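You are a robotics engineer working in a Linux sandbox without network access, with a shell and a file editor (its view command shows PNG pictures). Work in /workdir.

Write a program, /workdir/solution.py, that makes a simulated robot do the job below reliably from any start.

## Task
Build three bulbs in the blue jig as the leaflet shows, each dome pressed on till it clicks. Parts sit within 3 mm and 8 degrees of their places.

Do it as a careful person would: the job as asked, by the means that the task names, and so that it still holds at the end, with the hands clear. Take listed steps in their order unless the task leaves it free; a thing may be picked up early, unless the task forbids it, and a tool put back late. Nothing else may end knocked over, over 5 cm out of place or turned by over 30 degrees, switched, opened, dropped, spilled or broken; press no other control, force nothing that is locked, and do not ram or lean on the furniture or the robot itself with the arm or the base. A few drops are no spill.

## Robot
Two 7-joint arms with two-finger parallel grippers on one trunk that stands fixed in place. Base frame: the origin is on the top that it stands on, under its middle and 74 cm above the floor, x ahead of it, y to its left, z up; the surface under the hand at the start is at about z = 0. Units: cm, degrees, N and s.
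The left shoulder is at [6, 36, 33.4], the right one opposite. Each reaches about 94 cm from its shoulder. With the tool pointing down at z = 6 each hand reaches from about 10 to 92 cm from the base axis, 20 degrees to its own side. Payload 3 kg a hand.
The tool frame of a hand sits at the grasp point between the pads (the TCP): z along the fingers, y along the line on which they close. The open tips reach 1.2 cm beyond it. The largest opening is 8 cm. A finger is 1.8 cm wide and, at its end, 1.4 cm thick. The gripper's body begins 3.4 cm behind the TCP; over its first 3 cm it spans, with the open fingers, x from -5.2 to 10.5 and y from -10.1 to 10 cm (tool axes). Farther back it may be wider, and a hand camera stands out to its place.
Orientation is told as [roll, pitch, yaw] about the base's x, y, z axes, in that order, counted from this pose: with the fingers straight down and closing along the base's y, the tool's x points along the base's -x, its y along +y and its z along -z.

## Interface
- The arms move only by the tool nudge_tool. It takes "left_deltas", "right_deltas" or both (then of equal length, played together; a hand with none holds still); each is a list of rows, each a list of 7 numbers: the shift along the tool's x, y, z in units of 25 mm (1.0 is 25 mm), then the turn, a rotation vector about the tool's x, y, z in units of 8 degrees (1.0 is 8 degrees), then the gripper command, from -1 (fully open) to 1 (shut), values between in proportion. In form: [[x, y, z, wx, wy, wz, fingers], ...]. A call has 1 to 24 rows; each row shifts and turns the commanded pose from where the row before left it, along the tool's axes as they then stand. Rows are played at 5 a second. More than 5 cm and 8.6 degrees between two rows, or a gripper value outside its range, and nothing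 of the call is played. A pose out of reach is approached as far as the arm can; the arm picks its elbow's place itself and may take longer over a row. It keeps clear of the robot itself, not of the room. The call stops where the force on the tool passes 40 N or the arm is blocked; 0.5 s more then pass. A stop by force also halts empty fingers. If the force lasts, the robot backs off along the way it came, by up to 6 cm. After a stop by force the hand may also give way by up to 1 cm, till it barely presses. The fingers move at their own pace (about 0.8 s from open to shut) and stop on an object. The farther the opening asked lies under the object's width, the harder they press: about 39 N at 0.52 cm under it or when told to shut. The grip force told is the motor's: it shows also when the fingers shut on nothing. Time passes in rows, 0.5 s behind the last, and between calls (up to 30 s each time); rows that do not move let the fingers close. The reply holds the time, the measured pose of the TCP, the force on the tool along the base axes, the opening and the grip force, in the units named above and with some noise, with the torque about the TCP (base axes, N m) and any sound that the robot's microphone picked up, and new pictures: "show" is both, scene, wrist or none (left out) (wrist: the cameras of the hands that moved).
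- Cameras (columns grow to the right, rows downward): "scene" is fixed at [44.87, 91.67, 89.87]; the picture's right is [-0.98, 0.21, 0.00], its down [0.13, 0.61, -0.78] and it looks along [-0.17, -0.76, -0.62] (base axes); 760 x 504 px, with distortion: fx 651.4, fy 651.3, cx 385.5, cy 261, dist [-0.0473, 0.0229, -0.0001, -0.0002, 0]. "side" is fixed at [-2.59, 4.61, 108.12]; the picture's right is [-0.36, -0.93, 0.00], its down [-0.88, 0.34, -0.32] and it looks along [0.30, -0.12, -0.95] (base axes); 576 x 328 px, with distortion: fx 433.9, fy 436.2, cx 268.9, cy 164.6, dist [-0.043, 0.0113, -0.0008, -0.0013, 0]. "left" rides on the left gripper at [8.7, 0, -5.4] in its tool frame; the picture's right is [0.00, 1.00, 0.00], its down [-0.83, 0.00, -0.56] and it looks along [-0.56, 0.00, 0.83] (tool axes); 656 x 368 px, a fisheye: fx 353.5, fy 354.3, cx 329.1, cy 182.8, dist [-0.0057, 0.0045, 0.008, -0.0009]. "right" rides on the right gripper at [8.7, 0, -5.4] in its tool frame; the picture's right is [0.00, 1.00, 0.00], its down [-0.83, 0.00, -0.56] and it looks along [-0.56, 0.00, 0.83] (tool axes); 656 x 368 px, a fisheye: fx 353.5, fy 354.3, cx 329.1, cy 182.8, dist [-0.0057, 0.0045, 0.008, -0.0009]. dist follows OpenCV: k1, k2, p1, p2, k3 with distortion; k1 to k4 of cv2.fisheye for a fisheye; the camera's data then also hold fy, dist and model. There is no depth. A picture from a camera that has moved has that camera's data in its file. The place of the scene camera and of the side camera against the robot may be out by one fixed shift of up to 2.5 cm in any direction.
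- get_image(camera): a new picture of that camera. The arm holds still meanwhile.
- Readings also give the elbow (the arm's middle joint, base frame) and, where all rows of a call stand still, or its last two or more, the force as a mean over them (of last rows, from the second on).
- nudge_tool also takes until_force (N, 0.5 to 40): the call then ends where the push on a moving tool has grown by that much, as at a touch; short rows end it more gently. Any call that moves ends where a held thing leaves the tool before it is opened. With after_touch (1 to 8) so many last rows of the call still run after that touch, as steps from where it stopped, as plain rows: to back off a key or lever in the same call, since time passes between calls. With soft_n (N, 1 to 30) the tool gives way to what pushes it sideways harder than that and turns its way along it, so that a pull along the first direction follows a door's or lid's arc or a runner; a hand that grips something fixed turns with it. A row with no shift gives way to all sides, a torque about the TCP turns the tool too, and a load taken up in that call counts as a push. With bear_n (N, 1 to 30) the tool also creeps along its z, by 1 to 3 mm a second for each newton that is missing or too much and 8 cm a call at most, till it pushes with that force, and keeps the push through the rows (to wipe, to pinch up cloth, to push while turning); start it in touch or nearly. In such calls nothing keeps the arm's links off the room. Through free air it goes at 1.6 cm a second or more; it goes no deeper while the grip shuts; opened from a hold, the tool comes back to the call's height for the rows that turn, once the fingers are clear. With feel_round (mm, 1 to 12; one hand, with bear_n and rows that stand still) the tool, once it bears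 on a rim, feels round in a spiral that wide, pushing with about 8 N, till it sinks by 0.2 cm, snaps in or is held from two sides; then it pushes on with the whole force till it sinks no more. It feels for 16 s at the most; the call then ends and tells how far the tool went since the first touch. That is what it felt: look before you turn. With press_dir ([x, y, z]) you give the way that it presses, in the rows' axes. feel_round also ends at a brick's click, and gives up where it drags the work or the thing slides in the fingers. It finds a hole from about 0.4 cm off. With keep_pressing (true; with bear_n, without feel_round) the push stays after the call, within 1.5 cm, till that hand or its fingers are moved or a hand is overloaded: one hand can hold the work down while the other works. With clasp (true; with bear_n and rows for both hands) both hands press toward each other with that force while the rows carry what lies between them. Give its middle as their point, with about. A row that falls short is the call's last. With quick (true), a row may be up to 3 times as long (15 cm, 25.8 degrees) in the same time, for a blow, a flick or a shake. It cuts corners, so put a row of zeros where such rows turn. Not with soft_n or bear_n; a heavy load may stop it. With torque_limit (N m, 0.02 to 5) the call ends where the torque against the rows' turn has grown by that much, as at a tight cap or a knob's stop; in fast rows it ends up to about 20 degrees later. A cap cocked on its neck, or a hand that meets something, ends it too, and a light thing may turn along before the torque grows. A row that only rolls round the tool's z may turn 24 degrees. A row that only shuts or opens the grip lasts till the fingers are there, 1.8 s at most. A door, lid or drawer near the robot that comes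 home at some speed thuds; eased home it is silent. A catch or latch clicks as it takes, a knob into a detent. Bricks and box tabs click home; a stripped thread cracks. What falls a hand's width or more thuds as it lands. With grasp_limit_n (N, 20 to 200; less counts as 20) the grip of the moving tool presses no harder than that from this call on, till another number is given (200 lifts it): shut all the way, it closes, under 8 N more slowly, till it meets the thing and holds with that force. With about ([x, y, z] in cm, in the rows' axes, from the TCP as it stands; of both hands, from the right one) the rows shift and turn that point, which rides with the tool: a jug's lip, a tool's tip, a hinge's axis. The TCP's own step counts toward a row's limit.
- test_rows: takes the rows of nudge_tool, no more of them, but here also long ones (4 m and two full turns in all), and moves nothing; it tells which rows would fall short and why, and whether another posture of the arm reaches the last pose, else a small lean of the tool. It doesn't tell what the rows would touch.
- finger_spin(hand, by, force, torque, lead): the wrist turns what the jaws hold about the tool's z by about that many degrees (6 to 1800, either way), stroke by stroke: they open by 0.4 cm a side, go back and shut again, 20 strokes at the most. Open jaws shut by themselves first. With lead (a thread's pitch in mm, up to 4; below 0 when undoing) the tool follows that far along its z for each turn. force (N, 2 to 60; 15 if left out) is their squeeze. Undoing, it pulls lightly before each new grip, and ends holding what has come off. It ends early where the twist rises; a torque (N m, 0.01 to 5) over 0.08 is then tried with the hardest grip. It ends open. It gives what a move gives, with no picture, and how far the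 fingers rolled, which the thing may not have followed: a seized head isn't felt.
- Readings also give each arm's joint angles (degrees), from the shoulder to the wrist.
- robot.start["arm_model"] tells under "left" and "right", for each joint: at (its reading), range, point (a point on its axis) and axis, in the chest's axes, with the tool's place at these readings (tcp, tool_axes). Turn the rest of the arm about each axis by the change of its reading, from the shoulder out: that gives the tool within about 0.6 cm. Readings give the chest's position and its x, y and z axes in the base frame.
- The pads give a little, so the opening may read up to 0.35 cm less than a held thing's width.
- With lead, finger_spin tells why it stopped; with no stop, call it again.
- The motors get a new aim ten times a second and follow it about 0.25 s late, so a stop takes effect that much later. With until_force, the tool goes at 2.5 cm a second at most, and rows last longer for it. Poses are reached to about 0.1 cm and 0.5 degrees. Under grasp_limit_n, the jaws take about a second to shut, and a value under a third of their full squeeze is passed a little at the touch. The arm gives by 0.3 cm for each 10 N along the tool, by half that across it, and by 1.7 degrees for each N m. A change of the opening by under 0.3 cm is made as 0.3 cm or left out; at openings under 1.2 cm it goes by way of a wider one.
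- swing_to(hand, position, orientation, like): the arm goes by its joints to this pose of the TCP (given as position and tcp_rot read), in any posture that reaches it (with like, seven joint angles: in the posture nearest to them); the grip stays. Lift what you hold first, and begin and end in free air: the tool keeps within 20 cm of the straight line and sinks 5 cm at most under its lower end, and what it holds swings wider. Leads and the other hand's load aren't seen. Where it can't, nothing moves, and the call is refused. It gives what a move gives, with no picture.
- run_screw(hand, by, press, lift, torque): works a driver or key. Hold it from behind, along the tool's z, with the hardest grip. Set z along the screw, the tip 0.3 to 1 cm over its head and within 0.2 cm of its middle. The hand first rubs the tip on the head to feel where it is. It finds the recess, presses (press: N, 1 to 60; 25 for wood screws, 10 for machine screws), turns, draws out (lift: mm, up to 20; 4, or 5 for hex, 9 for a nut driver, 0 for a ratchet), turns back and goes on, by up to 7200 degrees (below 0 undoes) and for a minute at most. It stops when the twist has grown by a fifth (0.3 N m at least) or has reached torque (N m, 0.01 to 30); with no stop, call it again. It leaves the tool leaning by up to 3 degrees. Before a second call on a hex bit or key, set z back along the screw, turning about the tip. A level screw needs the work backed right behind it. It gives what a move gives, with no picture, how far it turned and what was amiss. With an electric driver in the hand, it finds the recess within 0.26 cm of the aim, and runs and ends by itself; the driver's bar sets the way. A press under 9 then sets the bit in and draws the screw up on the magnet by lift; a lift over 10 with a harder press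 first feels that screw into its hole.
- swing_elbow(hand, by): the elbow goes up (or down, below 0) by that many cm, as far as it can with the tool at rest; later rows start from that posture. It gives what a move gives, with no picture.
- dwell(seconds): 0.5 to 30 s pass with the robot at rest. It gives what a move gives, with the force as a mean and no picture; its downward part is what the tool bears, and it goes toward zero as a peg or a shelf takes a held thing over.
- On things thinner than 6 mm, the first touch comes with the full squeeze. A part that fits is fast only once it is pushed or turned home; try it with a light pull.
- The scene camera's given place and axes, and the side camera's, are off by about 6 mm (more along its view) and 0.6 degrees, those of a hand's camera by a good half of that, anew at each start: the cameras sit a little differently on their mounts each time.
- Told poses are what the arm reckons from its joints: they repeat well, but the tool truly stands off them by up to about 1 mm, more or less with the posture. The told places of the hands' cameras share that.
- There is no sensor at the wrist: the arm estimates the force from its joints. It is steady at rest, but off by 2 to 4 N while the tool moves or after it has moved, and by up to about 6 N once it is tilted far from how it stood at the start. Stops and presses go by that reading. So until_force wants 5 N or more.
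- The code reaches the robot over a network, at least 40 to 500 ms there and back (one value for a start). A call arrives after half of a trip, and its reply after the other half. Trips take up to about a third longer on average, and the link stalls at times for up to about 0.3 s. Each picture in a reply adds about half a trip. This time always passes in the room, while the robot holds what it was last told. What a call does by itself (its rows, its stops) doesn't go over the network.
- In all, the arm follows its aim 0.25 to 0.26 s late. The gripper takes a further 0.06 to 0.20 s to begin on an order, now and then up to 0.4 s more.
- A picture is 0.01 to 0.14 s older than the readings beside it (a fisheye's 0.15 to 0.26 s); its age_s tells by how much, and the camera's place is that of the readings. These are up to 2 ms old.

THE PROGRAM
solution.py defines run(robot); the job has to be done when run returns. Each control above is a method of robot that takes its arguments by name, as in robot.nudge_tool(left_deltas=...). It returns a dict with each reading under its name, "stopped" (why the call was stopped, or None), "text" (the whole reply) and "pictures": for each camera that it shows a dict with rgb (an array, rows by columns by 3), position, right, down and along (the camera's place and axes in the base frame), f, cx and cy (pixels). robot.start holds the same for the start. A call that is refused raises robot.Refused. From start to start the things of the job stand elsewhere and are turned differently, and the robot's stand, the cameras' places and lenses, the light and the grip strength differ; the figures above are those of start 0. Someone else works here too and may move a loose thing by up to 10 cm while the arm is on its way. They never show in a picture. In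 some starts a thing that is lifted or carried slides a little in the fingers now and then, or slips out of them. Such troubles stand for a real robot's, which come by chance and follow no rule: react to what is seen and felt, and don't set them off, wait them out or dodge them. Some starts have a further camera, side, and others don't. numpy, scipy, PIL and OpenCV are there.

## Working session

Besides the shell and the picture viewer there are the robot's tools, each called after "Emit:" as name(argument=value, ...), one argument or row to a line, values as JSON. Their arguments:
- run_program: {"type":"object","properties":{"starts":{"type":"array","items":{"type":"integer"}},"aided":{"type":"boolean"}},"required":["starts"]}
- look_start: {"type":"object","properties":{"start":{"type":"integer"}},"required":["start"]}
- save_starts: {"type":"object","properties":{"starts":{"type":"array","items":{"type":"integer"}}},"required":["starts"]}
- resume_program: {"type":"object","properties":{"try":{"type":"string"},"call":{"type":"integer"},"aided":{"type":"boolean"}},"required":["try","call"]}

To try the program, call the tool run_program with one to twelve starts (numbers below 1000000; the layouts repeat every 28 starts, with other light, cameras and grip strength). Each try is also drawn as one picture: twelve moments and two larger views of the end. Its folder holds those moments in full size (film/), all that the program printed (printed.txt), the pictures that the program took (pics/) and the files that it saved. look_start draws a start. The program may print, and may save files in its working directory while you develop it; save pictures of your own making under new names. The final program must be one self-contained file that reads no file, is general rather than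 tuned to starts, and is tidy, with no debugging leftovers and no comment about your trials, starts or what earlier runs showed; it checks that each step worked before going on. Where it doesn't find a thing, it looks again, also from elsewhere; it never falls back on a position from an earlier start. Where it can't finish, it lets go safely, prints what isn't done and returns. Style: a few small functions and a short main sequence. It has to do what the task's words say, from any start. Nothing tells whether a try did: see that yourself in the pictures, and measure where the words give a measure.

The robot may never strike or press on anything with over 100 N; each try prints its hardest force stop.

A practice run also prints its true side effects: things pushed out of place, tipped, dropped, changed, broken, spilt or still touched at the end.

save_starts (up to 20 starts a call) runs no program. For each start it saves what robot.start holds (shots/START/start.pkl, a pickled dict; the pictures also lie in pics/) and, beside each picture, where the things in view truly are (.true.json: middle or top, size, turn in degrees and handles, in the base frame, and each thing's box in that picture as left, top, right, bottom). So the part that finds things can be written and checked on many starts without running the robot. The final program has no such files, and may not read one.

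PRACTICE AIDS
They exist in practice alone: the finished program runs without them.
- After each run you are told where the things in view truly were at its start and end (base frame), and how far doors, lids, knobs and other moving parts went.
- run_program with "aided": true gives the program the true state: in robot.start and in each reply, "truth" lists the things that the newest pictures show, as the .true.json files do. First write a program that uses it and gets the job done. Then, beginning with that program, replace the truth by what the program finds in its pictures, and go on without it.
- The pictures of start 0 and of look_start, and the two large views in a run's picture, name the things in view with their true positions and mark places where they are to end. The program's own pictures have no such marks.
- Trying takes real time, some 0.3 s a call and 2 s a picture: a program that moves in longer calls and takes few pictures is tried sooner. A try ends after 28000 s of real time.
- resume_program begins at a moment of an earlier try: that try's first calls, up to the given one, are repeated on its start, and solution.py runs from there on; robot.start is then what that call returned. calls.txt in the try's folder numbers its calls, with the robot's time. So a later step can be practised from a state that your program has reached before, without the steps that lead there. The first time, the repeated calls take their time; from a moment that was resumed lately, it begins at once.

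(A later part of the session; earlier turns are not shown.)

```bash
cd /workdir && cat src/40_arm.py src/80_act.py src/90_main.py
```

```text
# ---------------------------------------------------------------- moving an arm

LOOSE_HEIGHT = 7.4      # no loose part stands higher
TRAVEL_MARGIN = 1.5
PARKED = np.array([-80, -10, 0, 105, 0, 65, 0.0])       # folded away, high and to the arm's own side


class Stuck(Exception):
    """A step can't be done as it was planned."""


class Impasse(Exception):
    """The job can't go on."""


class Refusal(Stuck):
    """The robot has refused a call, and nothing has moved."""


def hide_fingers(view, tool, opening):
    for section in ([(-0.25, 1.4), (1.6, 1.4), (-0.25, -1.0), (1.9, -0.5)],
                    [(0, -0.5), (1.8, -0.3), (2.9, -2.0), (2.9, -3.4), (0.6, -3.4)]):
        corners = np.array([(x, opening / 2 + y, z) for y, z in section for x in (-1.15, 1.15)])
        for side in (1, -1):
            view.hide(apply(tool, corners * [1, side, 1]))


class Arm:
    def __init__(self, robot, reading, name):
        self.robot, self.reading, self.name = robot, reading, name
        self.chain = Chain(reading['arm_model'][name], self.told('chest position'))
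        self.base = self.chain.shoulder * [1, 1, 0]
        self.side = np.sign(self.base[1])
        self.keep_out = [drum(pose(self.base * [1, side, 1]), *size)        # the robot keeps its hands out of these
                         for side in (1, -1) for size in ((10.3, (-5, 7)), (9.4, (7, 19)))]
        self.camera = inv(self.tool) @ View(reading['pictures'][name]).told
        self.mount = np.eye(4)              # how the camera really sits against its told place
        self.sent, self.opening = self.tool, 8.0        # what was last commanded
        self.held = None                    # the part between the fingers, its pose in the tool's frame
        self.other = None
        self.sounds = []
        self.failed = []                    # postures that the arm didn't get to
        self.refused = []                   # pairs of postures between which it wouldn't swing

    def told(self, key):
        return np.array(self.reading[key], float)

    @property
    def tool(self):
        angles = self.told(self.name + '_tcp_rot')
        return pose(self.told(self.name + '_position'), Rotation.from_euler('xyz', angles, True).as_matrix() @ DOWN)

    @property
    def joints(self):
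        return self.told(self.name + '_joint angles')

    @property
    def width(self):
        return float(self.reading[self.name + '_width'])

    @property
    def holds(self):
        return self.held is not None and self.width > 0.6 * self.held.kind.width

    def heard(self, sound):
        return any(sound in heard for heard in self.sounds)

    def call(self, control, **arguments):
        try:
            reply = getattr(self.robot, control)(**arguments)
        except self.robot.Refused as refusal:
            raise Refusal(f'{control} was refused: {refusal}') from None
        self.reading.update(reply)
        self.sounds += [str(reply['heard'])] if reply.get('heard') else []
        return reply

    def nudge(self, steps, **options):
        grip = float(np.clip(1 - self.opening / 4, -1, 1))
        rows = [[float(v) for v in np.r_[step[:3] / 2.5, step[3:] / 8]] + [grip] for step in steps]
        return self.call('nudge_tool', **{self.name + '_deltas': rows}, **options)

    def move(self, T, stride=1.5, **options):
        """Goes to T in a straight line. With until_force, it tells whether it has touched something."""
        distance, angle = gap(self.sent, T)
        n = int(np.clip(np.ceil(max(distance / stride, angle / 5)), 1, 24))
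        way = [between(self.sent, T, i / n) for i in range(n + 1)]
        steps = [inv(a) @ b for a, b in zip(way, way[1:])]
        reply = self.nudge([np.r_[step[:3, 3], rotvec(step[:3, :3])] for step in steps], **options)
        touched = bool(reply['stopped']) and 'until_force' in options
        short = reply['stopped'] or any('out of reach' in key for key in reply) or gap(self.tool, T)[0] > 1.2
        self.sent = self.tool if short else T
        if self.held and not self.holds:
            raise Stuck(f'the {self.held.kind.name} has slipped out of the fingers')
        if not touched and gap(self.sent, T)[0] > 0.25:
            raise Stuck(f"the {self.name} hand didn't get to its place")
        return touched

    def grip(self, opening, force=25):
        self.opening = opening
        if self.nudge([np.zeros(6)], grasp_limit_n=force)['stopped']:
            self.sent = self.tool

    def look(self):
        self.call('dwell', seconds=0.5)
        view = View(self.call('get_image', camera=self.name)['pictures'][self.name])
        view.T = view.told @ self.mount
        return view

    def hide_robot(self, view):
        hide_fingers(view, self.tool, self.width)
        view.hide_balls(np.vstack([self.chain.balls(self.joints)[0, :15], self.other.balls(self.other.joints)]))
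        for base in (self.base, self.other.base):
            view.hide(base + np.vstack([circle(7, 0), circle(5.5, 14), grid([-14, -2], [-9.5, 9.5], [0, 2])]))
        view.hide(np.vstack([circle(5, 0), circle(5, 5)]))
        view.hide(grid([-12, 7.6], [-3, 3], [8, 11]))

    @property
    def load(self):
        return carried(self.held.T, self.held.kind.balls) if self.held else np.zeros((0, 4))

    def balls(self, q):
        hand = carried(self.chain.tool(q)[0], PALM[PALM[:, 3] > 1])
        return np.vstack([self.chain.balls(q)[0], hand, balls_of(self.chain.tool(q)[:, :3, 3], 5)])

    def leeway(self, q, hand, solids, other):
        """The room that each posture has to spare against the robot, and with its links against the solids."""
        links = self.chain.balls(q)
        fore = np.concatenate([links[:, LINK_BALLS[:, 0] >= 4], carried(self.chain.tool(q), hand)], 1)
        bulky = fore[:, fore[0, :, 3] > 1]
        return np.min([clearance(links[:, 7:], solids) - 2, clearance(fore, self.keep_out),
                       apart(bulky, links[:, LINK_BALLS[:, 0] <= 1]) - 3,
                       apart(np.concatenate([links[:, 5:13], bulky], 1), self.other.balls(other)[None]) - 4.5], 0)

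    def posture(self, poses, hand, solids):
        """The easiest posture at the first of the poses from which the tool can pass through all, and its cost."""
        q = self.chain.postures(poses[-1], 6)
        cost = np.abs(q[:, [2, 4]]).sum(1) / 150 + np.abs(q - self.joints).max(1) / 200
        for failed in self.failed:
            cost += 6 * (np.abs(q - failed).max(1) < 30)
        order = np.argsort(cost + np.maximum(14 - self.chain.slack(q), 0) / 4)
        for batch in filter(len, (order[:6], order[6:60:2])):
            at, slack, leeway = q[batch], 99.0, 99.0
            for T in poses[::-1]:
                at, there = self.chain.follow(at, T)
                slack = np.minimum(slack, self.chain.slack(at) * there)
                leeway = np.minimum(leeway, self.leeway(at, hand, solids, PARKED))
            total = cost[batch] + np.maximum(14 - slack, 0) / 4 + np.maximum(2 - leeway, 0)
            total[(slack < 2.5) | (leeway < 0)] = np.inf
            if np.isfinite(total.min()):
                return at[total.argmin()], total.min()
        return None, np.inf

    def room(self, q, solids, ends):
        """The room to spare in each posture on the way. Away from the ends it keeps above all loose parts."""
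        tools, hand = self.chain.tool(q), hand_balls(self.width)
        balls = carried(tools, np.vstack([hand, self.load]))
        away = np.linalg.norm(tools[:, None, :2, 3] - ends[:, :2], axis=2).min(1) > 7
        return np.minimum(np.minimum(clearance(balls, solids), lowest(balls) - LOOSE_HEIGHT * away) - TRAVEL_MARGIN,
                          self.leeway(q, hand, solids, self.other.joints) + 0.7)

    def swing_room(self, a, b, solids, ends):
        """The least room on a swing from a to b, if the tool keeps near enough to the straight line."""
        q = np.linspace(a, b, int(np.abs(b - a).max() / 1.5) + 3)
        way = self.chain.tool(q)[:, :3, 3]
        chord = np.linspace(way[0], way[-1], 30)
        if (np.linalg.norm(way[:, None] - chord, axis=2).min(1).max() > 16
                or way[:, 2].min() < min(way[0, 2], way[-1, 2]) - 3.5):
            return -np.inf
        return self.room(q, solids, ends).min()

    def waypoints(self, ends, scattered):
        """The two end postures, and others by way of which the arm might get from one to the other."""
        tools = self.chain.tool(ends)
        raised = [self.chain.follow(ends, pose(shift) @ tools, lever, 6)[0] for shift, lever in (
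            (4 * Z, 25), (9 * Z, 25), (9 * Z, 2), (17 * Z, 10), (30 * Z, 5), ([10, 0, 10], 10), ([-10, 0, 10], 10),
            ([8, 20 * self.side, 14], 5), ([5, -20 * self.side, 14], 5))]
        hubs = [[q1, -25, 0, 125, 0, 80, q7] for q1 in range(-90, 91, 45) for q7 in (-100, 20)]
        middles = ends.mean(0) + grid([0], [-25, 0], [0], [-25, -50], [0], [0, 30], [0])
        shares = np.clip(np.linspace(-0.5, 1.5, scattered), 0, 1)[:, None]
        anywhere = ends[0] + shares * (ends[1] - ends[0]) + np.random.default_rng(0).normal(0, 22, (scattered, 7))
        return np.vstack([ends, np.clip(np.vstack([*raised, hubs, middles, anywhere]),
                                        self.chain.low + 2, self.chain.high - 2)])

    def route(self, goal, solids):
        """Postures that lead to the goal by clear swings."""
        for scattered in (0, 100):
            nodes = self.waypoints(np.array([self.joints, goal]), scattered)
            ends = self.chain.tool(nodes[:2])[:, :3, 3]
            room = self.room(nodes, solids, ends)
            nodes = nodes[(room > min(0, *room[:2]) - 0.1)]
            places = self.chain.tool(nodes)[:, :3, 3]
            cost = 1 + np.abs(nodes[:, None] - nodes).max(2) / 90 + np.linalg.norm(places[:, None] - places, axis=2) / 25
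            for a, b in self.refused:
                cost[np.outer(np.abs(nodes - a).max(1) < 10, np.abs(nodes - b).max(1) < 10)] = 0
            cost, clear = np.minimum(cost, cost.T), set()
            for _ in range(300):
                before = dijkstra(cost, indices=1, return_predecessors=True)[1]
                path = [0]
                while path[-1] not in (1, -9999):
                    path.append(before[path[-1]])
                if path[-1] != 1:
                    break
                for i, j in set(zip(path, path[1:])) - clear:
                    least = min(0, room[0] if i == 0 else 0, room[1] if j == 1 else 0) - 0.1
                    if self.swing_room(nodes[i], nodes[j], solids, ends) < least:
                        cost[i, j] = cost[j, i] = 0
                        break
                    clear.add((i, j))
                else:
                    return nodes[path[1:]]
        self.failed.append(goal)
        raise Stuck('there is no clear way')

    def swing(self, q, T, depth=0):
        """A swing that is refused is made in two halves, as the robot won't turn its wrist over at once with a load."""
        angles = Rotation.from_matrix(T[:3, :3] @ DOWN).as_euler('xyz', True)
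        try:
            reply = self.call('swing_to', hand=self.name, position=T[:3, 3].tolist(), orientation=angles.tolist(),
                              like=q.tolist())
        except Refusal:
            middle = (q + self.joints) / 2
            if depth > 4 or np.abs(q - middle).max() < 6:
                raise
            self.swing(middle, self.chain.tool(middle)[0], depth + 1)
            return self.swing(q, T, depth + 1)
        arrived = not reply['stopped'] and gap(self.tool, T)[0] < 0.5
        self.sent = T if arrived else self.tool
        if not arrived or self.held and not self.holds:
            raise Stuck(f"the {self.name} arm was stopped on its way")

    def travel(self, q, solids, T=None):
        """Swings to the posture q, which has the tool at T. Where a swing is refused, it finds another way."""
        for _ in range(5):
            way = self.route(q, solids)
            tools = self.chain.tool(way)
            tools[-1] = tools[-1] if T is None else T
            try:
                for posture, tool in zip(way, tools):
                    self.swing(posture, tool)
                return
            except Refusal:
                self.refused.append((self.joints, posture))
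                if np.abs(self.joints - q).max() < 15:
                    break
        self.failed.append(q)
        raise Stuck(f'the {self.name} arm finds no way')

    @property
    def parked(self):
        return bool(np.abs(self.joints - PARKED).max() < 10)

    def park(self, solids):
        if not self.parked:
            self.travel(PARKED, solids)

    def viewpoint(self, point, distance, solids, dislike):
        """The handiest posture and tool pose from which the camera looks at the point, and their cost."""
        outward = yaw_of(point - self.base)
        level_lean = np.degrees(np.arcsin(-self.camera[0, 2]))
        options = []
        for swivel, tilt, bearing in grid(range(-150, 181, 30), [0, 12, 24, 34], range(0, 360, 60)):
            if tilt or not bearing:
                R = turn(turn(Z, outward + swivel + bearing) @ Y, tilt) @ pointing(outward + swivel, level_lean)
                options.append((dislike(swivel, tilt, R), pose(point - R @ apply(self.camera, distance * Z), R)))
        best, hand = (8.0, None, None), hand_balls(self.width)
        for extra, T in sorted(options, key=lambda option: option[0]):
            if extra > best[0] - 0.7:
                break
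            if clearance(carried(T, hand), solids + [level(LOOSE_HEIGHT)]) > TRAVEL_MARGIN + 0.3:
                q, cost = self.posture([T], hand, solids)
                if cost + extra < best[0] and self.sees(q, T, point):
                    best = cost + extra, q, T
        return best

    def sees(self, q, T, point):
        """Whether no part of the robot stands in the line of sight."""
        sight = balls_of(np.linspace(apply(T, self.camera[:3, 3]), point, 12)[1:], 1.0)[None]
        others = np.vstack([self.chain.balls(q)[0, :13], self.other.balls(PARKED)])
        bases = [drum(pose(arm.base), 6.5, (0, 15)) for arm in (self, self.other)]
        return min(apart(sight, others[None])[0], clearance(sight, bases + MAST)[0]) > 0
# ---------------------------------------------------------------- handling the parts

# For each kind: how far above its seat it meets the socket's edge, where the lowering ends, how far above
# its seat it may stop and still be in, and how far the fingers open to let it go.
FITS = {BODY: (1.9, -0.5, 0.6, 7.2), DRIVER: (0.9, 0.3, 0.55, 1.25),
        PLATE: (0.9, -0.4, 0.4, 1.7), DOME: (0.65, -0.4, 0.4, 7.2)}
FEELING = np.array([(0, 0), (0, 0), (0.2, 0), (-0.2, 0), (0, 0.18), (0, -0.18), (0.4, 0), (-0.4, 0)])
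LEDGE = 7.15        # inside a seated body, the fingers have room to open only above this height


def at_height(T, z):
    return shifted(T, (z - T[2, 3]) * Z)


def approach(arm, T):
    """Goes level till it is over T, and then down to it. Whether something has stopped it."""
    arm.move(at_height(T, arm.sent[2, 3]))
    return arm.move(T, 1.0, until_force=8)


def feel(arm, T, force=6):
    """Goes slowly down to T, or till it touches. Whether it has touched."""
    return arm.move(T, 0.3, until_force=force)


def lift(arm, height):
    arm.move(at_height(arm.sent, height))


def let_go(arm, opening):
    arm.held = None
    arm.grip(opening)


def take(arm, part, grasp):
    """From right above the part: goes down and grips it."""
    if approach(arm, part.T @ grasp.tool):
        raise Stuck(f'something is in the way to the {part.kind.name}')
    arm.grip(0)
    if not 0.8 * part.kind.width - 0.1 < arm.width < max(grasp.width, part.kind.width) + 0.3:
        raise Stuck(f'the fingers have missed the {part.kind.name}')
    arm.held = Part(part.kind, inv(arm.tool) @ part.T)


def pick(bench, plan):
    arm, part = plan.arm, plan.part
    top = above_part(part.T @ plan.grasp.tool)
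    part.inspected = False
    part.missed.append((arm, top))
    arm.grip(plan.grasp.opening)
    go(arm, bench, plan.pick, top)
    view = arm.look()
    arm.hide_robot(view)
    if not refit(view, bench, part):
        raise Stuck(f"the {part.kind.name} isn't where it was")
    take(arm, part, plan.grasp)
    part.missed.clear()
    bench.parts.remove(part)
    lift(arm, top[2, 3])


def carry(bench, plan):
    T = above_goal(plan.goal @ plan.grasp.tool, plan.part.kind, plan.goal, plan.grasp.load)
    plan.arm.travel(plan.place, bench.solids(), T)


def set_down(bench, plan):
    arm, part, height = plan.arm, plan.part, plan.arm.sent[2, 3]
    measure_held(arm, arm.look())
    T = plan.goal @ inv(arm.held.T)
    if part.kind is DRIVER or lowest(carried(T, hand_balls(arm.width))) < 0.2:
        T = plan.goal @ plan.grasp.tool
    if not approach(arm, shifted(T, 1.5 * Z)):
        feel(arm, shifted(T, -0.7 * Z))
    part.T, part.moved, part.inspected, part.distance = plan.goal, True, False, np.inf
    bench.parts.append(part)
    let_go(arm, plan.grasp.opening)
    lift(arm, height)


def aim(bench, plan):
    """The tool's pose with the part in its seat, from a picture that shows both."""
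    arm = plan.arm
    view = arm.look()
    measure_held(arm, view)
    if gap(inv(arm.held.T), plan.grasp.tool)[1] > 14:
        raise Stuck(f'the {arm.held.kind.name} has turned in the fingers')
    arm.hide_robot(view)
    view.hide(apply(arm.tool, arm.held.hull))
    return shifted(plan.goal, measure_seat(view, bench, plan.socket)) @ inv(arm.held.T)


def lower_in(bench, plan):
    """Lowers the part into its socket. Where it stops on the edge, it looks again and tries a little aside."""
    arm, height = plan.arm, plan.arm.sent[2, 3]
    edge_height, end, allowed, _ = FITS[plan.part.kind]
    for aside in FEELING:
        T = aim(bench, plan)
        T = shifted(T, aside @ unit(T[:3, :2].T * [1, 1, 0]))
        if not approach(arm, shifted(T, (edge_height + 0.7) * Z)):
            feel(arm, shifted(T, end * Z))
        if arm.tool[2, 3] - T[2, 3] < allowed:
            return T
        lift(arm, height)
    raise Stuck(f"the {plan.part.kind.name} doesn't go in")


def press(arm, top, forces):
    """Presses on a seated part with shut fingers, harder till it clicks. How far it stands above the point top."""
    R = arm.sent[:3, :3]
    T = pose(top - R @ [0.9 * np.clip(-R[2, 0] * 10, -1, 1), 0, 1.2], R)
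    lift(arm, T[2, 3] + 0.7)
    arm.grip(0)
    if arm.width > 0.3:
        return 0.9
    arm.move(shifted(T, 0.7 * Z), until_force=8)
    for force in forces:
        touched = feel(arm, shifted(T, -(0.3 + force / 25) * Z), force)
        if arm.heard('snap'):
            break
    return arm.tool[2, 3] - T[2, 3] if touched else -1.0


def check_body(bench, plan):
    """Looks into the seated body. Whether its pins lie along the jig."""
    def dislike(swivel, tilt, R):
        return abs(swivel) / 120 + tilt / 5

    for distance in (16, 22, 30):
        view = look_at([plan.arm], bench, apply(plan.goal, 4 * Z), distance, dislike)
        body = view and fit_white_part(view, BODY, plan.goal, 0.2)
        angle = body and pocket_turn(view, body.T)
        if angle is not None and np.linalg.norm(body.middle - plan.part.middle) < 0.6:
            plan.part.T = plan.part.T @ pose(rotation=turn(Z, angle))
            return abs(angle) < 5
    bench.bulbs[plan.socket].pop()
    raise Stuck("the body isn't in its socket")


def insert(bench, plan):
    """Puts the held part in its place and checks that it sits there. If it doesn't, it is taken and put in again."""
    arm, part, kind = plan.arm, plan.part, plan.part.kind
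    height, bulb = arm.sent[2, 3], bench.bulbs[plan.socket]
    arm.sounds.clear()
    for _ in range(3):
        T = lower_in(bench, plan)
        seat = at_height(T @ arm.held.T, kind.seat)
        if kind is DRIVER:
            arm.move(above(T, (finger_balls(0), LEDGE)))
        let_go(arm, FITS[kind][3])
        part.T = bench.seat(kind, plan.socket)
        bulb.append(part)
        if kind is BODY:
            lift(arm, height)
            if check_body(bench, plan):
                return
            seat = seat @ pose(rotation=bench.jig[:3, :3].T @ part.T[:3, :3])
            carry(bench, plan)
        else:
            proud = press(arm, apply(seat, kind.height * Z), (20, 30, 37) if kind is DOME else (6,))
            arm.grip(1.25 * (arm.width > 0.3))
            lift(arm, height)
            if arm.heard('snap') if kind is DOME else abs(proud) < 0.25:
                return
            seat = shifted(seat, max(proud, 0) * Z)
        arm.grip(plan.grasp.opening if kind.width > 2 else 1.9)
        bulb.pop()
        part.T = seat
        take(arm, part, plan.grasp)
        lift(arm, height)
    raise Stuck(f"the {kind.name} doesn't sit right")
# ---------------------------------------------------------------- the job

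def rise(arm):
    """Takes the hand and its load straight up, clear of all parts."""
    top = above(arm.sent, (np.vstack([hand_balls(8), arm.load]), LOOSE_HEIGHT + 2))
    if top[2, 3] > arm.sent[2, 3]:
        with suppress(Stuck):
            arm.move(top)


def put_aside(arm, bench):
    """Stands what the hand holds on a free spot."""
    part, grasp = Part(arm.held.kind, arm.tool @ arm.held.T), Grasp(arm.held.kind, inv(arm.held.T), 2.1)
    goals = [(stood(rest, part.kind, spot, angle, 0), cost + 10 * (tilt_of(rest) > 20))
             for spot, cost in free_spots([arm, arm.other], bench, part)
             for rest, _ in part.kind.rests for angle in range(0, 360, 30)]
    for goal, _ in sorted(goals, key=lambda goal: goal[1] + unhandiness(arm, goal[0] @ grasp.tool)):
        q, cost = place_posture(arm, bench, part, grasp, goal, None)
        if q is not None:
            plan = Plan(cost, arm, part, grasp, goal, None, None, q)
            carry(bench, plan)
            return set_down(bench, plan)
    raise Stuck(f'there is no place for the {part.kind.name}')


def free_hands(arms, bench):
    """Gets both hands empty and up in the free."""
    for arm in arms:
        if not arm.holds:
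            let_go(arm, min(arm.width + 0.45, 8) if arm.width > arm.opening + 0.3 else arm.opening)
        rise(arm)
        if arm.holds:
            put_aside(arm, bench)


def advance(arms, bench, kind):
    """Takes the next step toward a part of this kind in each socket."""
    if not bench.loose(kind):
        search_anew(arms, bench, kind, bench.jig[:3, 3])
    plan = choose_plan(arms, bench, kind)
    if plan is None:
        raise Impasse(f'no {kind.name} can be brought into the jig')
    if not plan.part.inspected:
        return inspect(arms, bench, plan.part)
    pick(bench, plan)
    carry(bench, plan)
    (set_down if plan.socket is None else insert)(bench, plan)


def recover(arms, bench):
    """After a step has failed: frees the hands and looks for what may have got lost."""
    where = min((arm.tool[:3, 3] for arm in arms if not arm.parked), key=lambda p: p[2], default=bench.jig[:3, 3])
    free_hands(arms, bench)
    bench.seen[:] = False
    search(arms, bench, KINDS, where, 36)


def fit_all(arms, bench, kind):
    failed = False
    for _ in range(50):
        try:
            if failed:
                recover(arms, bench)
            if not bench.open_sockets(kind):
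                return
            advance(arms, bench, kind)
            failed = False
        except Stuck:
            failed = True
    raise Impasse(f'a {kind.name} could not be fitted')


def withdraw(arms, bench):
    for _ in range(3):
        with suppress(Stuck):
            free_hands(arms, bench)
            for arm in arms:
                arm.park(bench.solids())
            return


def run(robot):
    reading, bench = dict(robot.start), Bench()
    arms = left, right = Arm(robot, reading, 'left'), Arm(robot, reading, 'right')
    left.other, right.other = right, left
    try:
        for arm in arms:
            lift(arm, max(arm.sent[2, 3], 36))
        withdraw(arms, bench)
        survey(arms, bench)
        for kind in KINDS:
            fit_all(arms, bench, kind)
    except (Stuck, Impasse) as trouble:
        print('Not finished:', trouble, [len(bulb) for bulb in bench.bulbs])
    withdraw(arms, bench)
```

```bash
cd /workdir && cat src/55_shapes.py src/65_bench.py src/70_plan.py
```

```text
# ---------------------------------------------------------------- what the things look like

PITCH = 8.8             # between the jig's sockets
JIG_TOP = 1.15

BODY_PROFILE = np.array([(0, 2.4), (1.18, 2.4), (2.85, 5.7), (2.85, 6.8), (0, 6.8)])
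PLATE_PROFILE = np.array([(0, 0), (2.53, 0), (2.53, 0.15), (0, 0.15)])
KNOB_PROFILE = np.array([(0, 0.15), (0.6, 0.15), (0.6, 1.4), (0, 1.4)])
DOME_PROFILE = np.array([(0, 0), (2.55, 0)] + [(2.95 * np.cos(a), 1.15 + 2.95 * np.sin(a))
                                               for a in np.radians(np.linspace(-12, 90, 18))])


def body_edges(eye):
    outline = lathe_outline(BODY_PROFILE, eye)
    return np.concatenate([outline, hoop(2.68, 6.8, 1, eye, 36)]) if eye[2] > 9.5 else outline


def plate_edges(eye):
    disc = lathe_outline(PLATE_PROFILE, eye)
    if eye[2] < 0:
        return disc
    return np.concatenate([disc[passes(disc, eye, 1.4) > 0.7], lathe_outline(KNOB_PROFILE, eye, 24) * [[1], [-1]]])


def dome_edges(eye):
    return lathe_outline(DOME_PROFILE, eye)


def jig_outline(eye):
    """The long sides of the jig's plate, and its ends beside the clamps; blue counts as bright."""
    edges = []
    for side in (1, -1):
        z = JIG_TOP if eye[1] * side < 2.97 else 0.0
        edges.append(line([-12.45, side * 2.97, z], [12.45, side * 2.97, z], -side * Y, eye, 40))
        z = JIG_TOP if eye[0] * side < 12.45 else 0.0
        edges += [line([side * 12.45, y * 1.5, z], [side * 12.45, y * 2.9, z], -side * X, eye, 4) for y in (1, -1)]
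    edges = np.concatenate(edges)
    return edges[np.min([passes(edges, eye, z, i * PITCH * X) for i in (-1, 0, 1) for z in (2, 3.1)], 0) > 2]


def jig_rings(eye):
    """The near outer and the far inner edges of the sockets' lit tops."""
    edges = []
    for centre in np.outer([-1, 0, 1], PITCH * X):
        out = circle(1.0, 0.0, 40)
        toward, unslotted = out @ unit((eye - centre) * [1, 1, 0]), np.abs(out[:, 1]) > 0.4
        edges += [hoop(1.8, 3.1, -1, eye, 40, centre)[unslotted & (toward > 0.3)],
                  hoop(1.13, 2.88, 1, eye, 40, centre)[unslotted & (toward < -0.3)]]
    return np.concatenate(edges)


def driver_blocks(eye):
    """The driver's convex pieces from back to front, each with how green and how yellow it is."""
    board = [(grid([-0.8, 0.8], [-0.45, -0.29], [0, 3]), (1, 0))]
    coil = [(grid([-0.73, 0.73], [-0.29, 0.45], [0.1, 1.2]), (0, 1))]
    caps = [(np.vstack([circle(0.37, z, 12) + [x, 0.08, 0] for z in (1.7, 2.95)]), (0.3, 0)) for x in (-0.4, 0.4)]
    pieces = coil + caps if eye[2] > 1.5 else caps + coil
    return board + pieces if eye[1] > -0.29 else pieces + board


class Kind:
    """A kind of part. Its frame has its origin in the middle of its foot and z up along its axis."""

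    def __init__(self, name, edges, middle, height, width, grip, seat, solids, balls, rests):
        self.name, self.edges, self.solids, self.balls = name, edges, solids, np.vstack(balls)
        self.middle, self.height = middle * Z, height
        self.width = width          # between the fingers
        self.grip = grip            # how far above its foot the fingertips end
        self.seat = seat            # how far above the top its foot is in a finished bulb
        self.rests = rests          # the poses in which it can lie on a level top, each with the yaws that differ


def lying(axis, angle, pivot, height, roll=0):
    """A part's pose when it is tipped over about the point at pivot on its axis, which comes to lie at height."""
    return pose(height * Z, turn(axis, angle) @ turn(Z, roll)) @ pose(-pivot * Z)


BODY = Kind('body', body_edges, 5.0, 6.8, 5.7, 5.15, 1.2,
            lambda T: [drum(T, 1.4, (0, 2.8)), drum(T, 2.1, (2.8, 4.2)), drum(T, 2.85, (4.2, 6.8))],
            [[0, 0, 1.2, 1.2], [0, 0, 3.4, 1.6], balls_of(circle(1.9, 5.85, 10), 0.95)],
            [(pose(), [0]), (lying(Y, 72.5, 5.0, 2.5), range(0, 360, 20))])
DRIVER = Kind('driver', None, 1.5, 3.0, 0.9, 2.5, 4.0,
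              lambda T: [box(T, (-0.8, 0.8), (-0.45, 0.45), (0, 3))],
              [balls_of(grid([-0.4, 0.4], [0], [0.45, 1.5, 2.55]), 0.45)],
              [(T, range(0, 360, 15)) for T in [pose()] + [lying(Y, 90, 1.5, height, roll) for roll, height in (
                  (0, 0.8), (90, 0.45), (180, 0.8), (270, 0.45))]])
PLATE = Kind('plate', plate_edges, 0.15, 1.4, 1.2, 0.4, 7.1,
             lambda T: [drum(T, 2.55, (0, 0.15)), drum(T, 0.6, (0, 1.4))],
             [balls_of(circle(2.2, 0.35, 16), 0.35), [0, 0, 0.7, 0.7]],
             [(pose(), [0])])
DOME = Kind('dome', dome_edges, 1.15, 4.1, 5.9, 0.5, 7.35,
            lambda T: [drum(T, 2.95, (0, 2.7)), drum(T, 2.5, (2.7, 4.1))],
            [balls_of(circle(1.8, 1.15, 10), 1.15), [0, 0, 2.1, 2.0]],
            [(pose(), [0])])
KINDS = [BODY, DRIVER, PLATE, DOME]


class Part:
    def __init__(self, kind, T, match=1.0, distance=0.0):
        self.kind, self.T = kind, T
        self.match, self.distance = match, distance     # how well it fitted its picture, and from how far
        self.inspected = False                          # whether it has been seen from nearby, its turn included
        self.moved = False                              # whether the robot has set it down where it is
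        self.missed = []                                # arms and tool poses with which it wasn't picked up

    def update(self, new):
        """Takes over a new sighting. A round part that has kept its place has also kept its turn."""
        if self.kind is not new.kind or self.upright != new.upright or np.linalg.norm(new.middle - self.middle) > 0.8:
            self.inspected = False
        elif self.upright and self.kind is not DRIVER:
            new.T = pose(new.T[:3, 3], self.T[:3, :3])
        self.kind, self.T, self.match, self.distance = new.kind, new.T, new.match, new.distance

    @property
    def middle(self):
        return apply(self.T, self.kind.middle)

    @property
    def upright(self):
        return tilt_of(self.T) < 20

    @property
    def solids(self):
        return self.kind.solids(self.T)

    @property
    def hull(self):
        balls = carried(self.T, self.kind.balls)
        return (balls[:, None, :3] + balls[:, None, 3:] * unit(grid(*[[-1, 0, 1]] * 3))).reshape(-1, 3)
# ---------------------------------------------------------------- what is known of the bench

REACH_ALONG = 58        # the job's things lie within this distance to either side of the jig
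ROOMY, TIGHT = 0.35, 0.05       # gaps between a hand at work and the things round it
TRAY_HALF = np.array([11.4, 7.15])
CELLS = grid(MAP_X, MAP_Y, [1.5]).reshape(len(MAP_X), len(MAP_Y), 3)


def bare(view):
    return ramp(np.abs(view.grey - 80), 45, 25) * ramp(np.abs(view.blue), 0.08, 0.04)


def guess_jig(views):
    blue = mosaic(views, lambda view: ramp(view.blue, 0.07, 0.14), JIG_TOP)
    return find_oblong(blue, mosaic(views, bare, 0.5), (12.45, 2.97), range(-180, 0, 5))


class Bench:
    def __init__(self):
        self.jig = self.tray = None
        self.fixed = [level(13), box(pose(), (43, 80), (-200, 200), (0, 27.5))]     # till more has been seen
        self.screens = []           # corners of things that hide the top
        self.parts = []             # the loose ones
        self.bulbs = [[], [], []]   # the parts that sit in each socket
        self.seen = np.zeros(CELLS.shape[:2], bool)
        self.margin = ROOMY

    def but(self, **changes):
        other = copy(self)
        vars(other).update(changes)
        return other

    def set_jig(self, T):
        if self.jig is None:
            self.jig = T
            self.fixed = [level(LOOSE_HEIGHT), self.fixed[1], *self.surroundings()]
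        self.jig = pose(T[:3, 3] * [1, 1, 0], turn(Z, yaw_of(T[:3, 0])))

    def surroundings(self):
        """Room for whatever stands beyond the job's own stretch of the bench."""
        spans = self.jig[1, 3] + np.array([(-200, -REACH_ALONG - 6), (REACH_ALONG + 6, 200)])
        return [box(pose(), x, y, (0, height)) for y in spans for x, height in (((15, 48), 13), ((48, 80), 27.5))]

    def find_fixtures(self, views):
        near = np.abs(CELLS[..., 1] - self.jig[1, 3]) < REACH_ALONG - 15
        self.fixed = [*self.surroundings(), box(self.jig, (-12.5, 12.5), (-3, 3), (0, JIG_TOP))]
        self.fixed += [drum(self.jig @ pose(x * X), 0.5, (0, 0.55)) for x in (-13.55, 13.55)]
        self.fixed += [drum(self.jig @ pose(i * PITCH * X), 1.8, (0, 3.1)) for i in (-1, 0, 1)]

        white = mosaic(views, whiteness, 0.3)
        foot, score = find_oblong(white, 1 - white, (21, 1.2), np.arange(-120, -60, 1.5), near, open_back=True)
        if score > 0.6:
            board = foot @ pose(-1.2 * Y, turn(X, -36))
            self.fixed += [box(board, (-21.7, 21.7), (-0.5, 9), (0, 33.2)), box(foot, (-21.7, 21.7), (6, 21), (0, 10))]
            self.screens.append(np.vstack([apply(board, grid([-22, 22], [-0.3], [0, 33])),
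                                           apply(foot, grid([-22, 22], [21], [0]))]))
        else:
            self.fixed.append(box(pose(), (48, 80), (-200, 200), (0, 27.5)))

        dark = mosaic(views, lambda view: ramp(view.grey, 95, 45) * ramp(np.abs(view.blue), 0.08, 0.04), 0.6)
        tray, score = find_oblong(dark, (1 - dark) * mosaic(views, bare, 0.6), TRAY_HALF, range(-180, 0, 3), near)
        self.tray = tray if score > 0.12 else None

        red = mosaic(views, lambda view: ramp(view.red, 0.15, 0.25), 3) > 0.5
        labels, count = ndimage.label(ndimage.binary_opening(red & (np.abs(CELLS[..., 0] - 25) < 25), iterations=3))
        for i in range(count):
            centre, size, angle = cv2.minAreaRect(CELLS[labels == i + 1, :2].astype(np.float32))
            self.fixed.append(box(pose([*centre, 0], turn(Z, angle)), *np.outer(np.add(size, 1.5), [-0.5, 0.5]), (0, 3.1)))

    def on_tray(self, point):
        return self.tray is not None and (np.abs(apply(inv(self.tray), point)[:2]) < TRAY_HALF).all()

    def floor(self, point):
        if (np.abs(apply(inv(self.jig), point)[:2]) < [12.45, 2.97]).all():
            return JIG_TOP
        return 0.6 * self.on_tray(point)

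    def within(self, points):
        return (np.abs(points[..., 0] - 26) < 31) & (np.abs(points[..., 1] - self.jig[1, 3]) < REACH_ALONG)

    def solids(self, without=()):
        """All that stands on the top. To a hand that takes a low part from it, the tray is only its plate."""
        solids = [WALL, *MAST, *self.fixed]
        if self.tray is not None:
            solids.append(box(self.tray, *np.outer(TRAY_HALF + 0.1, [-1, 1]), (0, 0.6)))
            if not any(self.on_tray(part.middle) and part.middle[2] < 2 for part in without):
                solids.append(box(self.tray, *np.outer(TRAY_HALF - 1, [-1, 1]), (0, 2.4)))
        return solids + [s for part in sum(self.bulbs, self.parts) if part not in without for s in part.solids]

    def seat(self, kind, socket):
        """Where a part belongs. The driver's board is toward the robot, and all else goes by the body."""
        if self.bulbs[socket]:
            return self.bulbs[socket][0].T @ pose((kind.seat - BODY.seat) * Z)
        return self.jig @ pose([(socket - 1) * PITCH, 0, kind.seat])

    def open_sockets(self, kind):
        return [i for i, bulb in enumerate(self.bulbs) if len(bulb) == KINDS.index(kind)]

    def loose(self, kind):
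        return [part for part in self.parts if part.kind is kind]

    def missing(self, kind):
        return sum(len(bulb) <= KINDS.index(kind) for bulb in self.bulbs) - len(self.loose(kind))

    def notice(self, view):
        """Brings the list of loose parts up to date with a picture."""
        for corners in self.screens + [part.hull for bulb in self.bulbs for part in bulb]:
            view.hide(corners)
        rows, columns = view.grey.shape
        ground = view.on_level(grid(range(rows), range(columns))[:, ::-1].reshape(rows, columns, 2), 2.0)
        allowed = self.within(ground) & (view.hidden == 0) & (unit(view.eye - ground)[..., 2] > 0.64)
        found = find_white_parts(view, allowed, self.floor) + find_drivers(view, allowed, self.floor)
        found = [part for part in found if view.shows(view.project(part.hull)).mean() > 0.75]
        for part in found:
            view.hide(part.hull)

        def plain(points):
            round_them = view.shows(view.project(points[..., None, :] + circle(2.5, 0, 8))).all(-1)
            return round_them & (unit(view.eye - points)[..., 2] > 0.75)

        self.seen |= plain(CELLS) & (np.linalg.norm(view.eye - CELLS, axis=-1) < 52)
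        for old in list(self.parts):
            room = 1.5 if old.kind is DRIVER else 3.5
            new = min((p for p in found if (p.kind is DRIVER) == (old.kind is DRIVER)),
                      key=lambda p: np.linalg.norm(p.middle - old.middle), default=None)
            if new and np.linalg.norm(new.middle - old.middle) < room:
                found.remove(new)
                if new.distance < max(old.distance, 30):
                    old.update(new)
            elif plain(old.middle) and np.linalg.norm(old.middle - view.eye) < max(old.distance, 35):
                self.parts.remove(old)
        self.parts += found
# ---------------------------------------------------------------- planning how a part is carried

class Grasp:
    """A way to hold a part: the tool's pose in the part's frame."""

    def __init__(self, kind, tool, play):
        self.kind, self.tool = kind, tool
        self.width = kind.width if kind is not DRIVER else np.abs(tool[:2, 1]) @ [1.6, 0.9]
        self.opening = min(self.width + play, 8.0)
        self.load = carried(inv(tool), kind.balls)


class Plan:
    """An arm, a part and a grasp, the part's goal (in a socket or on the top) and the postures above both ends."""

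    def __init__(self, cost, arm, part, grasp, goal, socket, pick, place):
        self.cost, self.arm, self.part, self.grasp = cost, arm, part, grasp
        self.goal, self.socket, self.pick, self.place = goal, socket, pick, place


def grasps(bench, part, step, leans, play=2.1):
    """The grasps whose fingers close level and point downward."""
    for angle, lean in grid(range(0, 360, step), leans):
        R, grip = pointing(angle, lean), part.kind.grip - abs(lean) / 60 * (part.kind is DRIVER)
        tcp = -0.6 * (part.kind.width < 2) * R[:, 2] * [1, 1, 0] + (grip + np.abs(R[2]) @ [0.9, 0, 1.2]) * Z
        T = part.T @ pose(tcp, R)
        if abs(T[2, 1]) < 0.2 and T[2, 2] < -0.45:
            short = bench.floor(part.middle) + 0.2 - lowest(carried(T, finger_balls(0)))
            yield Grasp(part.kind, inv(part.T) @ shifted(T, max(short, 0) * Z), play)


def fitting_grasps(bench, part):
    step, leans = (180, [0]) if part.kind is DRIVER else (15, [0, 18, -18])
    return list(grasps(bench, part, step, leans)) if part.upright else []


def shifting_grasps(bench, part):
    step, leans = 15, [0, 18, -18, 29, -29, 40, 50, 55]
    if not part.upright:
        step, leans = 90, [25, 33, 40, 50, 60, -25, -33, -40, tilt_of(part.T), -tilt_of(part.T)]
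    return [grasp for play in ((2.1,) if bench.margin == ROOMY else (2.1, 0.9)) for grasp in grasps(bench, part, step, leans, play)]


def above(T, *needs):
    """T raised till each of the sets of balls, given in the tool's frame, is over its height."""
    return shifted(T, max(height - lowest(carried(T, balls)) for balls, height in needs) * Z)


def above_part(T):
    return above(T, (hand_balls(8), LOOSE_HEIGHT + TRAVEL_MARGIN))


def above_goal(T, kind, goal, load):
    under = goal[2, 3] + (0 if goal[2, 3] < 1 else 4.0 if kind is DRIVER else 1.9 if kind is BODY else 1.1)
    return above(T, (hand_balls(8), max(goal[2, 3] + kind.height + 1.0, LOOSE_HEIGHT)), (load, under + 1.7))


def room_on_way(T, top, hand, solids, load=np.zeros((0, 4))):
    """The least gap to the solids on the way straight up from T to top."""
    way = np.array([between(T, top, share) for share in np.linspace(0, 1, 5)])
    over_top = lowest(carried(T, hand[:len(PALM)])) - 0.1
    return min(clearance(carried(way, np.vstack([hand, load])), solids, 2.0).min(), over_top)


def visit(arm, T, top, hand, solids, margin, load=np.zeros((0, 4))):
    """The posture at top from which the tool can go straight down to T, and its cost."""
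    room = room_on_way(T, top, hand, solids, load)
    if room < margin or clearance(carried(T, hand), arm.keep_out) < 0:
        return None, np.inf
    q, cost = arm.posture([top, T], hand, solids)
    return q, cost + 1.5 * max(1.5 - room, 0) + (180 - tilt_of(T)) / 24


def pick_posture(arm, bench, part, grasp):
    T = part.T @ grasp.tool
    return visit(arm, T, above_part(T), hand_balls(grasp.opening), bench.solids([part]), bench.margin)


def place_posture(arm, bench, part, grasp, goal, socket):
    T = goal @ grasp.tool
    solids = bench.solids([part] + ([] if socket is None else bench.bulbs[socket]))
    load = grasp.load[carried(T, grasp.load)[:, 2] > (0 if socket is None else 5.5)]
    top, hand = above_goal(T, part.kind, goal, grasp.load), hand_balls(min(grasp.width + 1.4, 8))
    return visit(arm, T, top, hand, solids, bench.margin, load)


def unhandiness(arm, T):
    """A quick guess at what the arm's posture costs with the tool at T."""
    out = T[:3, 3] - arm.base
    return (abs(wrap(yaw_of(-T[:3, 0]) - yaw_of(out))) / 120 + abs(np.hypot(*out[:2]) - 52) / 25
            + (180 - tilt_of(T)) / 24)


def risk(arm, part, grasp):
    """The cost of taking a driver askew, and of a grasp like one that has failed."""
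    missed = sum(other is arm and gap(T, part.T @ grasp.tool)[1] < 20 for other, T in part.missed)
    askew = (part.kind is DRIVER) * (abs(grasp.tool[0, 1]) + 3 * abs(grasp.tool[0, 1] * grasp.tool[1, 1]))
    return askew + (4 * missed if missed < 2 else np.inf)


def best_plan(bench, part, options, enough=4, accept=lambda goal: True):
    """The cheapest of the first few options (arm, grasp, goal, socket, extra cost) that can be carried out."""
    def guess(option):
        arm, grasp, goal, _, extra = option
        return extra + unhandiness(arm, part.T @ grasp.tool) + unhandiness(arm, goal @ grasp.tool)

    picks, places, plans = {}, {}, []
    for arm, grasp, goal, socket, extra in sorted((option for option in options if option[-1] < np.inf), key=guess):
        if (arm, grasp) not in picks:
            picks[arm, grasp] = pick_posture(arm, bench, part, grasp)
        pick, pick_cost = picks[arm, grasp]
        if pick is None:
            continue
        key = arm, tuple((goal @ grasp.tool).round(2).flat)
        if key not in places:
            places[key] = place_posture(arm, bench, part, grasp, goal, socket)
        place, place_cost = places[key]
        if place is not None and accept(goal):
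            cost = pick_cost + place_cost + extra + np.abs(pick - place)[2:6].max() / 100
            plans.append(Plan(cost, arm, part, grasp, goal, socket, pick, place))
            if sum(max(3 / max(plan.cost, 3), 0.15) for plan in plans) >= enough:
                break
    return min(plans, key=lambda plan: plan.cost, default=None)


def plan_fitting(arms, bench, part, sockets, enough=4):
    """A plan that takes the part straight to one of the sockets."""
    turns = [0] if part.kind is DRIVER else [0, 180] if part.kind is BODY else range(0, 360, 30)
    goals = [(bench.seat(part.kind, socket) @ pose(rotation=turn(Z, angle)), socket) for socket in sockets for angle in turns]
    holds = [(arm, grasp, risk(arm, part, grasp)) for arm in arms for grasp in fitting_grasps(bench, part)]
    return best_plan(bench, part, [(arm, grasp, *goal, cost) for arm, grasp, cost in holds for goal in goals], enough)


def free_spots(arms, bench, part, count=10):
    """Places on the bare top with room round them, each with its cost."""
    spots = grid(np.arange(12, 47, 2), bench.jig[1, 3] + np.arange(-50, 51, 2), [0])
    solids = bench.solids([part]) + [drum(pose(arm.base), 14, (0, 20)) for arm in arms]
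    solids.append(box(bench.jig, (-14, 14), (-5, 5), (0, 11)))
    room = clearance(np.stack([balls_of(spots + z * Z, 0) for z in (1, 6)], 1), solids, 10.0)
    off_reach = np.min([np.abs(np.linalg.norm(spots - arm.base, axis=1) - 52) for arm in arms], 0)
    cost = (10 - room) / 2 + off_reach / 20 + np.linalg.norm(spots - part.middle, axis=1) / 40
    cost[room < 4.5] = np.inf
    for _ in range(count):
        best = cost.argmin()
        if np.isfinite(cost[best]):
            yield spots[best], cost[best]
        cost[np.linalg.norm(spots - spots[best], axis=1) < 7] = np.inf


def plan_shifting(arms, bench, part, rest=np.eye(4), enough=4):
    """A plan that sets the part down, upright or at rest as given, on a free spot from which it can go on."""
    holds = []
    for arm in arms:
        ranked = sorted(((arm, grasp, risk(arm, part, grasp)) for grasp in shifting_grasps(bench, part)),
                        key=lambda hold: hold[2] + unhandiness(arm, part.T @ hold[1].tool))
        holds += islice((hold for hold in ranked if pick_posture(arm, bench, part, hold[1])[0] is not None), 10)
    without, verdicts = bench.but(margin=ROOMY, parts=[other for other in bench.parts if other is not part]), {}

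    def leads_on(goal):
        there = Part(part.kind, goal)
        key = tuple((goal[:3, 3] if there.upright and part.kind is not DRIVER else goal).round(1).flat)
        if key not in verdicts:
            verdicts[key] = (plan_fitting_later(arms, without, there) if there.upright
                             else plan_shifting(arms, without, there, enough=0))
        return verdicts[key]

    goals = [(stood(rest, part.kind, spot, angle, 0), cost)
             for spot, cost in free_spots(arms, bench, part) for angle in range(0, 360, 30)]
    return best_plan(bench, part, [(arm, grasp, goal, None, cost + more) for arm, grasp, cost in holds
                                   for goal, more in goals], enough, leads_on)


def plan_freeing(arms, bench, part):
    """A plan that stands the part on a free spot, or else lays it where there is room to stand it up."""
    plan = plan_shifting(arms, bench, part)
    if plan or part.upright:
        return plan
    return plan_shifting(arms, bench, part, shifted(part.T, -bench.floor(part.middle) * Z), 1)


def plan_fitting_later(arms, bench, part):
    """How the part could be fitted when its turn comes, with the bodies standing in the jig."""
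    stage = KINDS.index(part.kind)
    later = bench.but(parts=[other for other in bench.parts if KINDS.index(other.kind) > stage],
                      bulbs=[bulb or [Part(BODY, bench.seat(BODY, i))] for i, bulb in enumerate(bench.bulbs)])
    return plan_fitting(arms, later, part, [i for i, bulb in enumerate(bench.bulbs) if len(bulb) <= stage], 0)


def plans_for(arms, bench, kind):
    """What might be done next to get a part of this kind into the jig, the most fitting first."""
    sockets, benches = bench.open_sockets(kind), (bench, bench.but(margin=TIGHT))
    others = [part for part in bench.parts if part.kind is not kind]
    for part in others if kind is BODY else []:      # what the bodies would box in is taken away beforehand
        near = (np.abs(apply(inv(bench.jig), part.middle)[:2]) < [PITCH + 18, 18]).all()
        if near and not plan_fitting_later(arms, bench, part):
            yield from (plan_freeing(arms, b, part) for b in benches)
    parts = sorted(bench.loose(kind), key=lambda part: np.linalg.norm(part.middle - bench.jig[:3, 3]))
    yield from (plan_fitting(arms, bench, part, sockets) for part in parts)
    wanted = np.array([part.middle for part in parts] + [bench.seat(BODY, i)[:3, 3] for i in sockets])
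    away = {part: np.linalg.norm(wanted - part.middle, axis=1).min() for part in others if not part.moved}
    in_the_way = [part for part in sorted(away, key=away.get) if away[part] < 14]
    yield from (plan_freeing(arms, b, part) for b in benches for part in parts + in_the_way)


def choose_plan(arms, bench, kind):
    return next(filter(None, plans_for(arms, bench, kind)), None)
```

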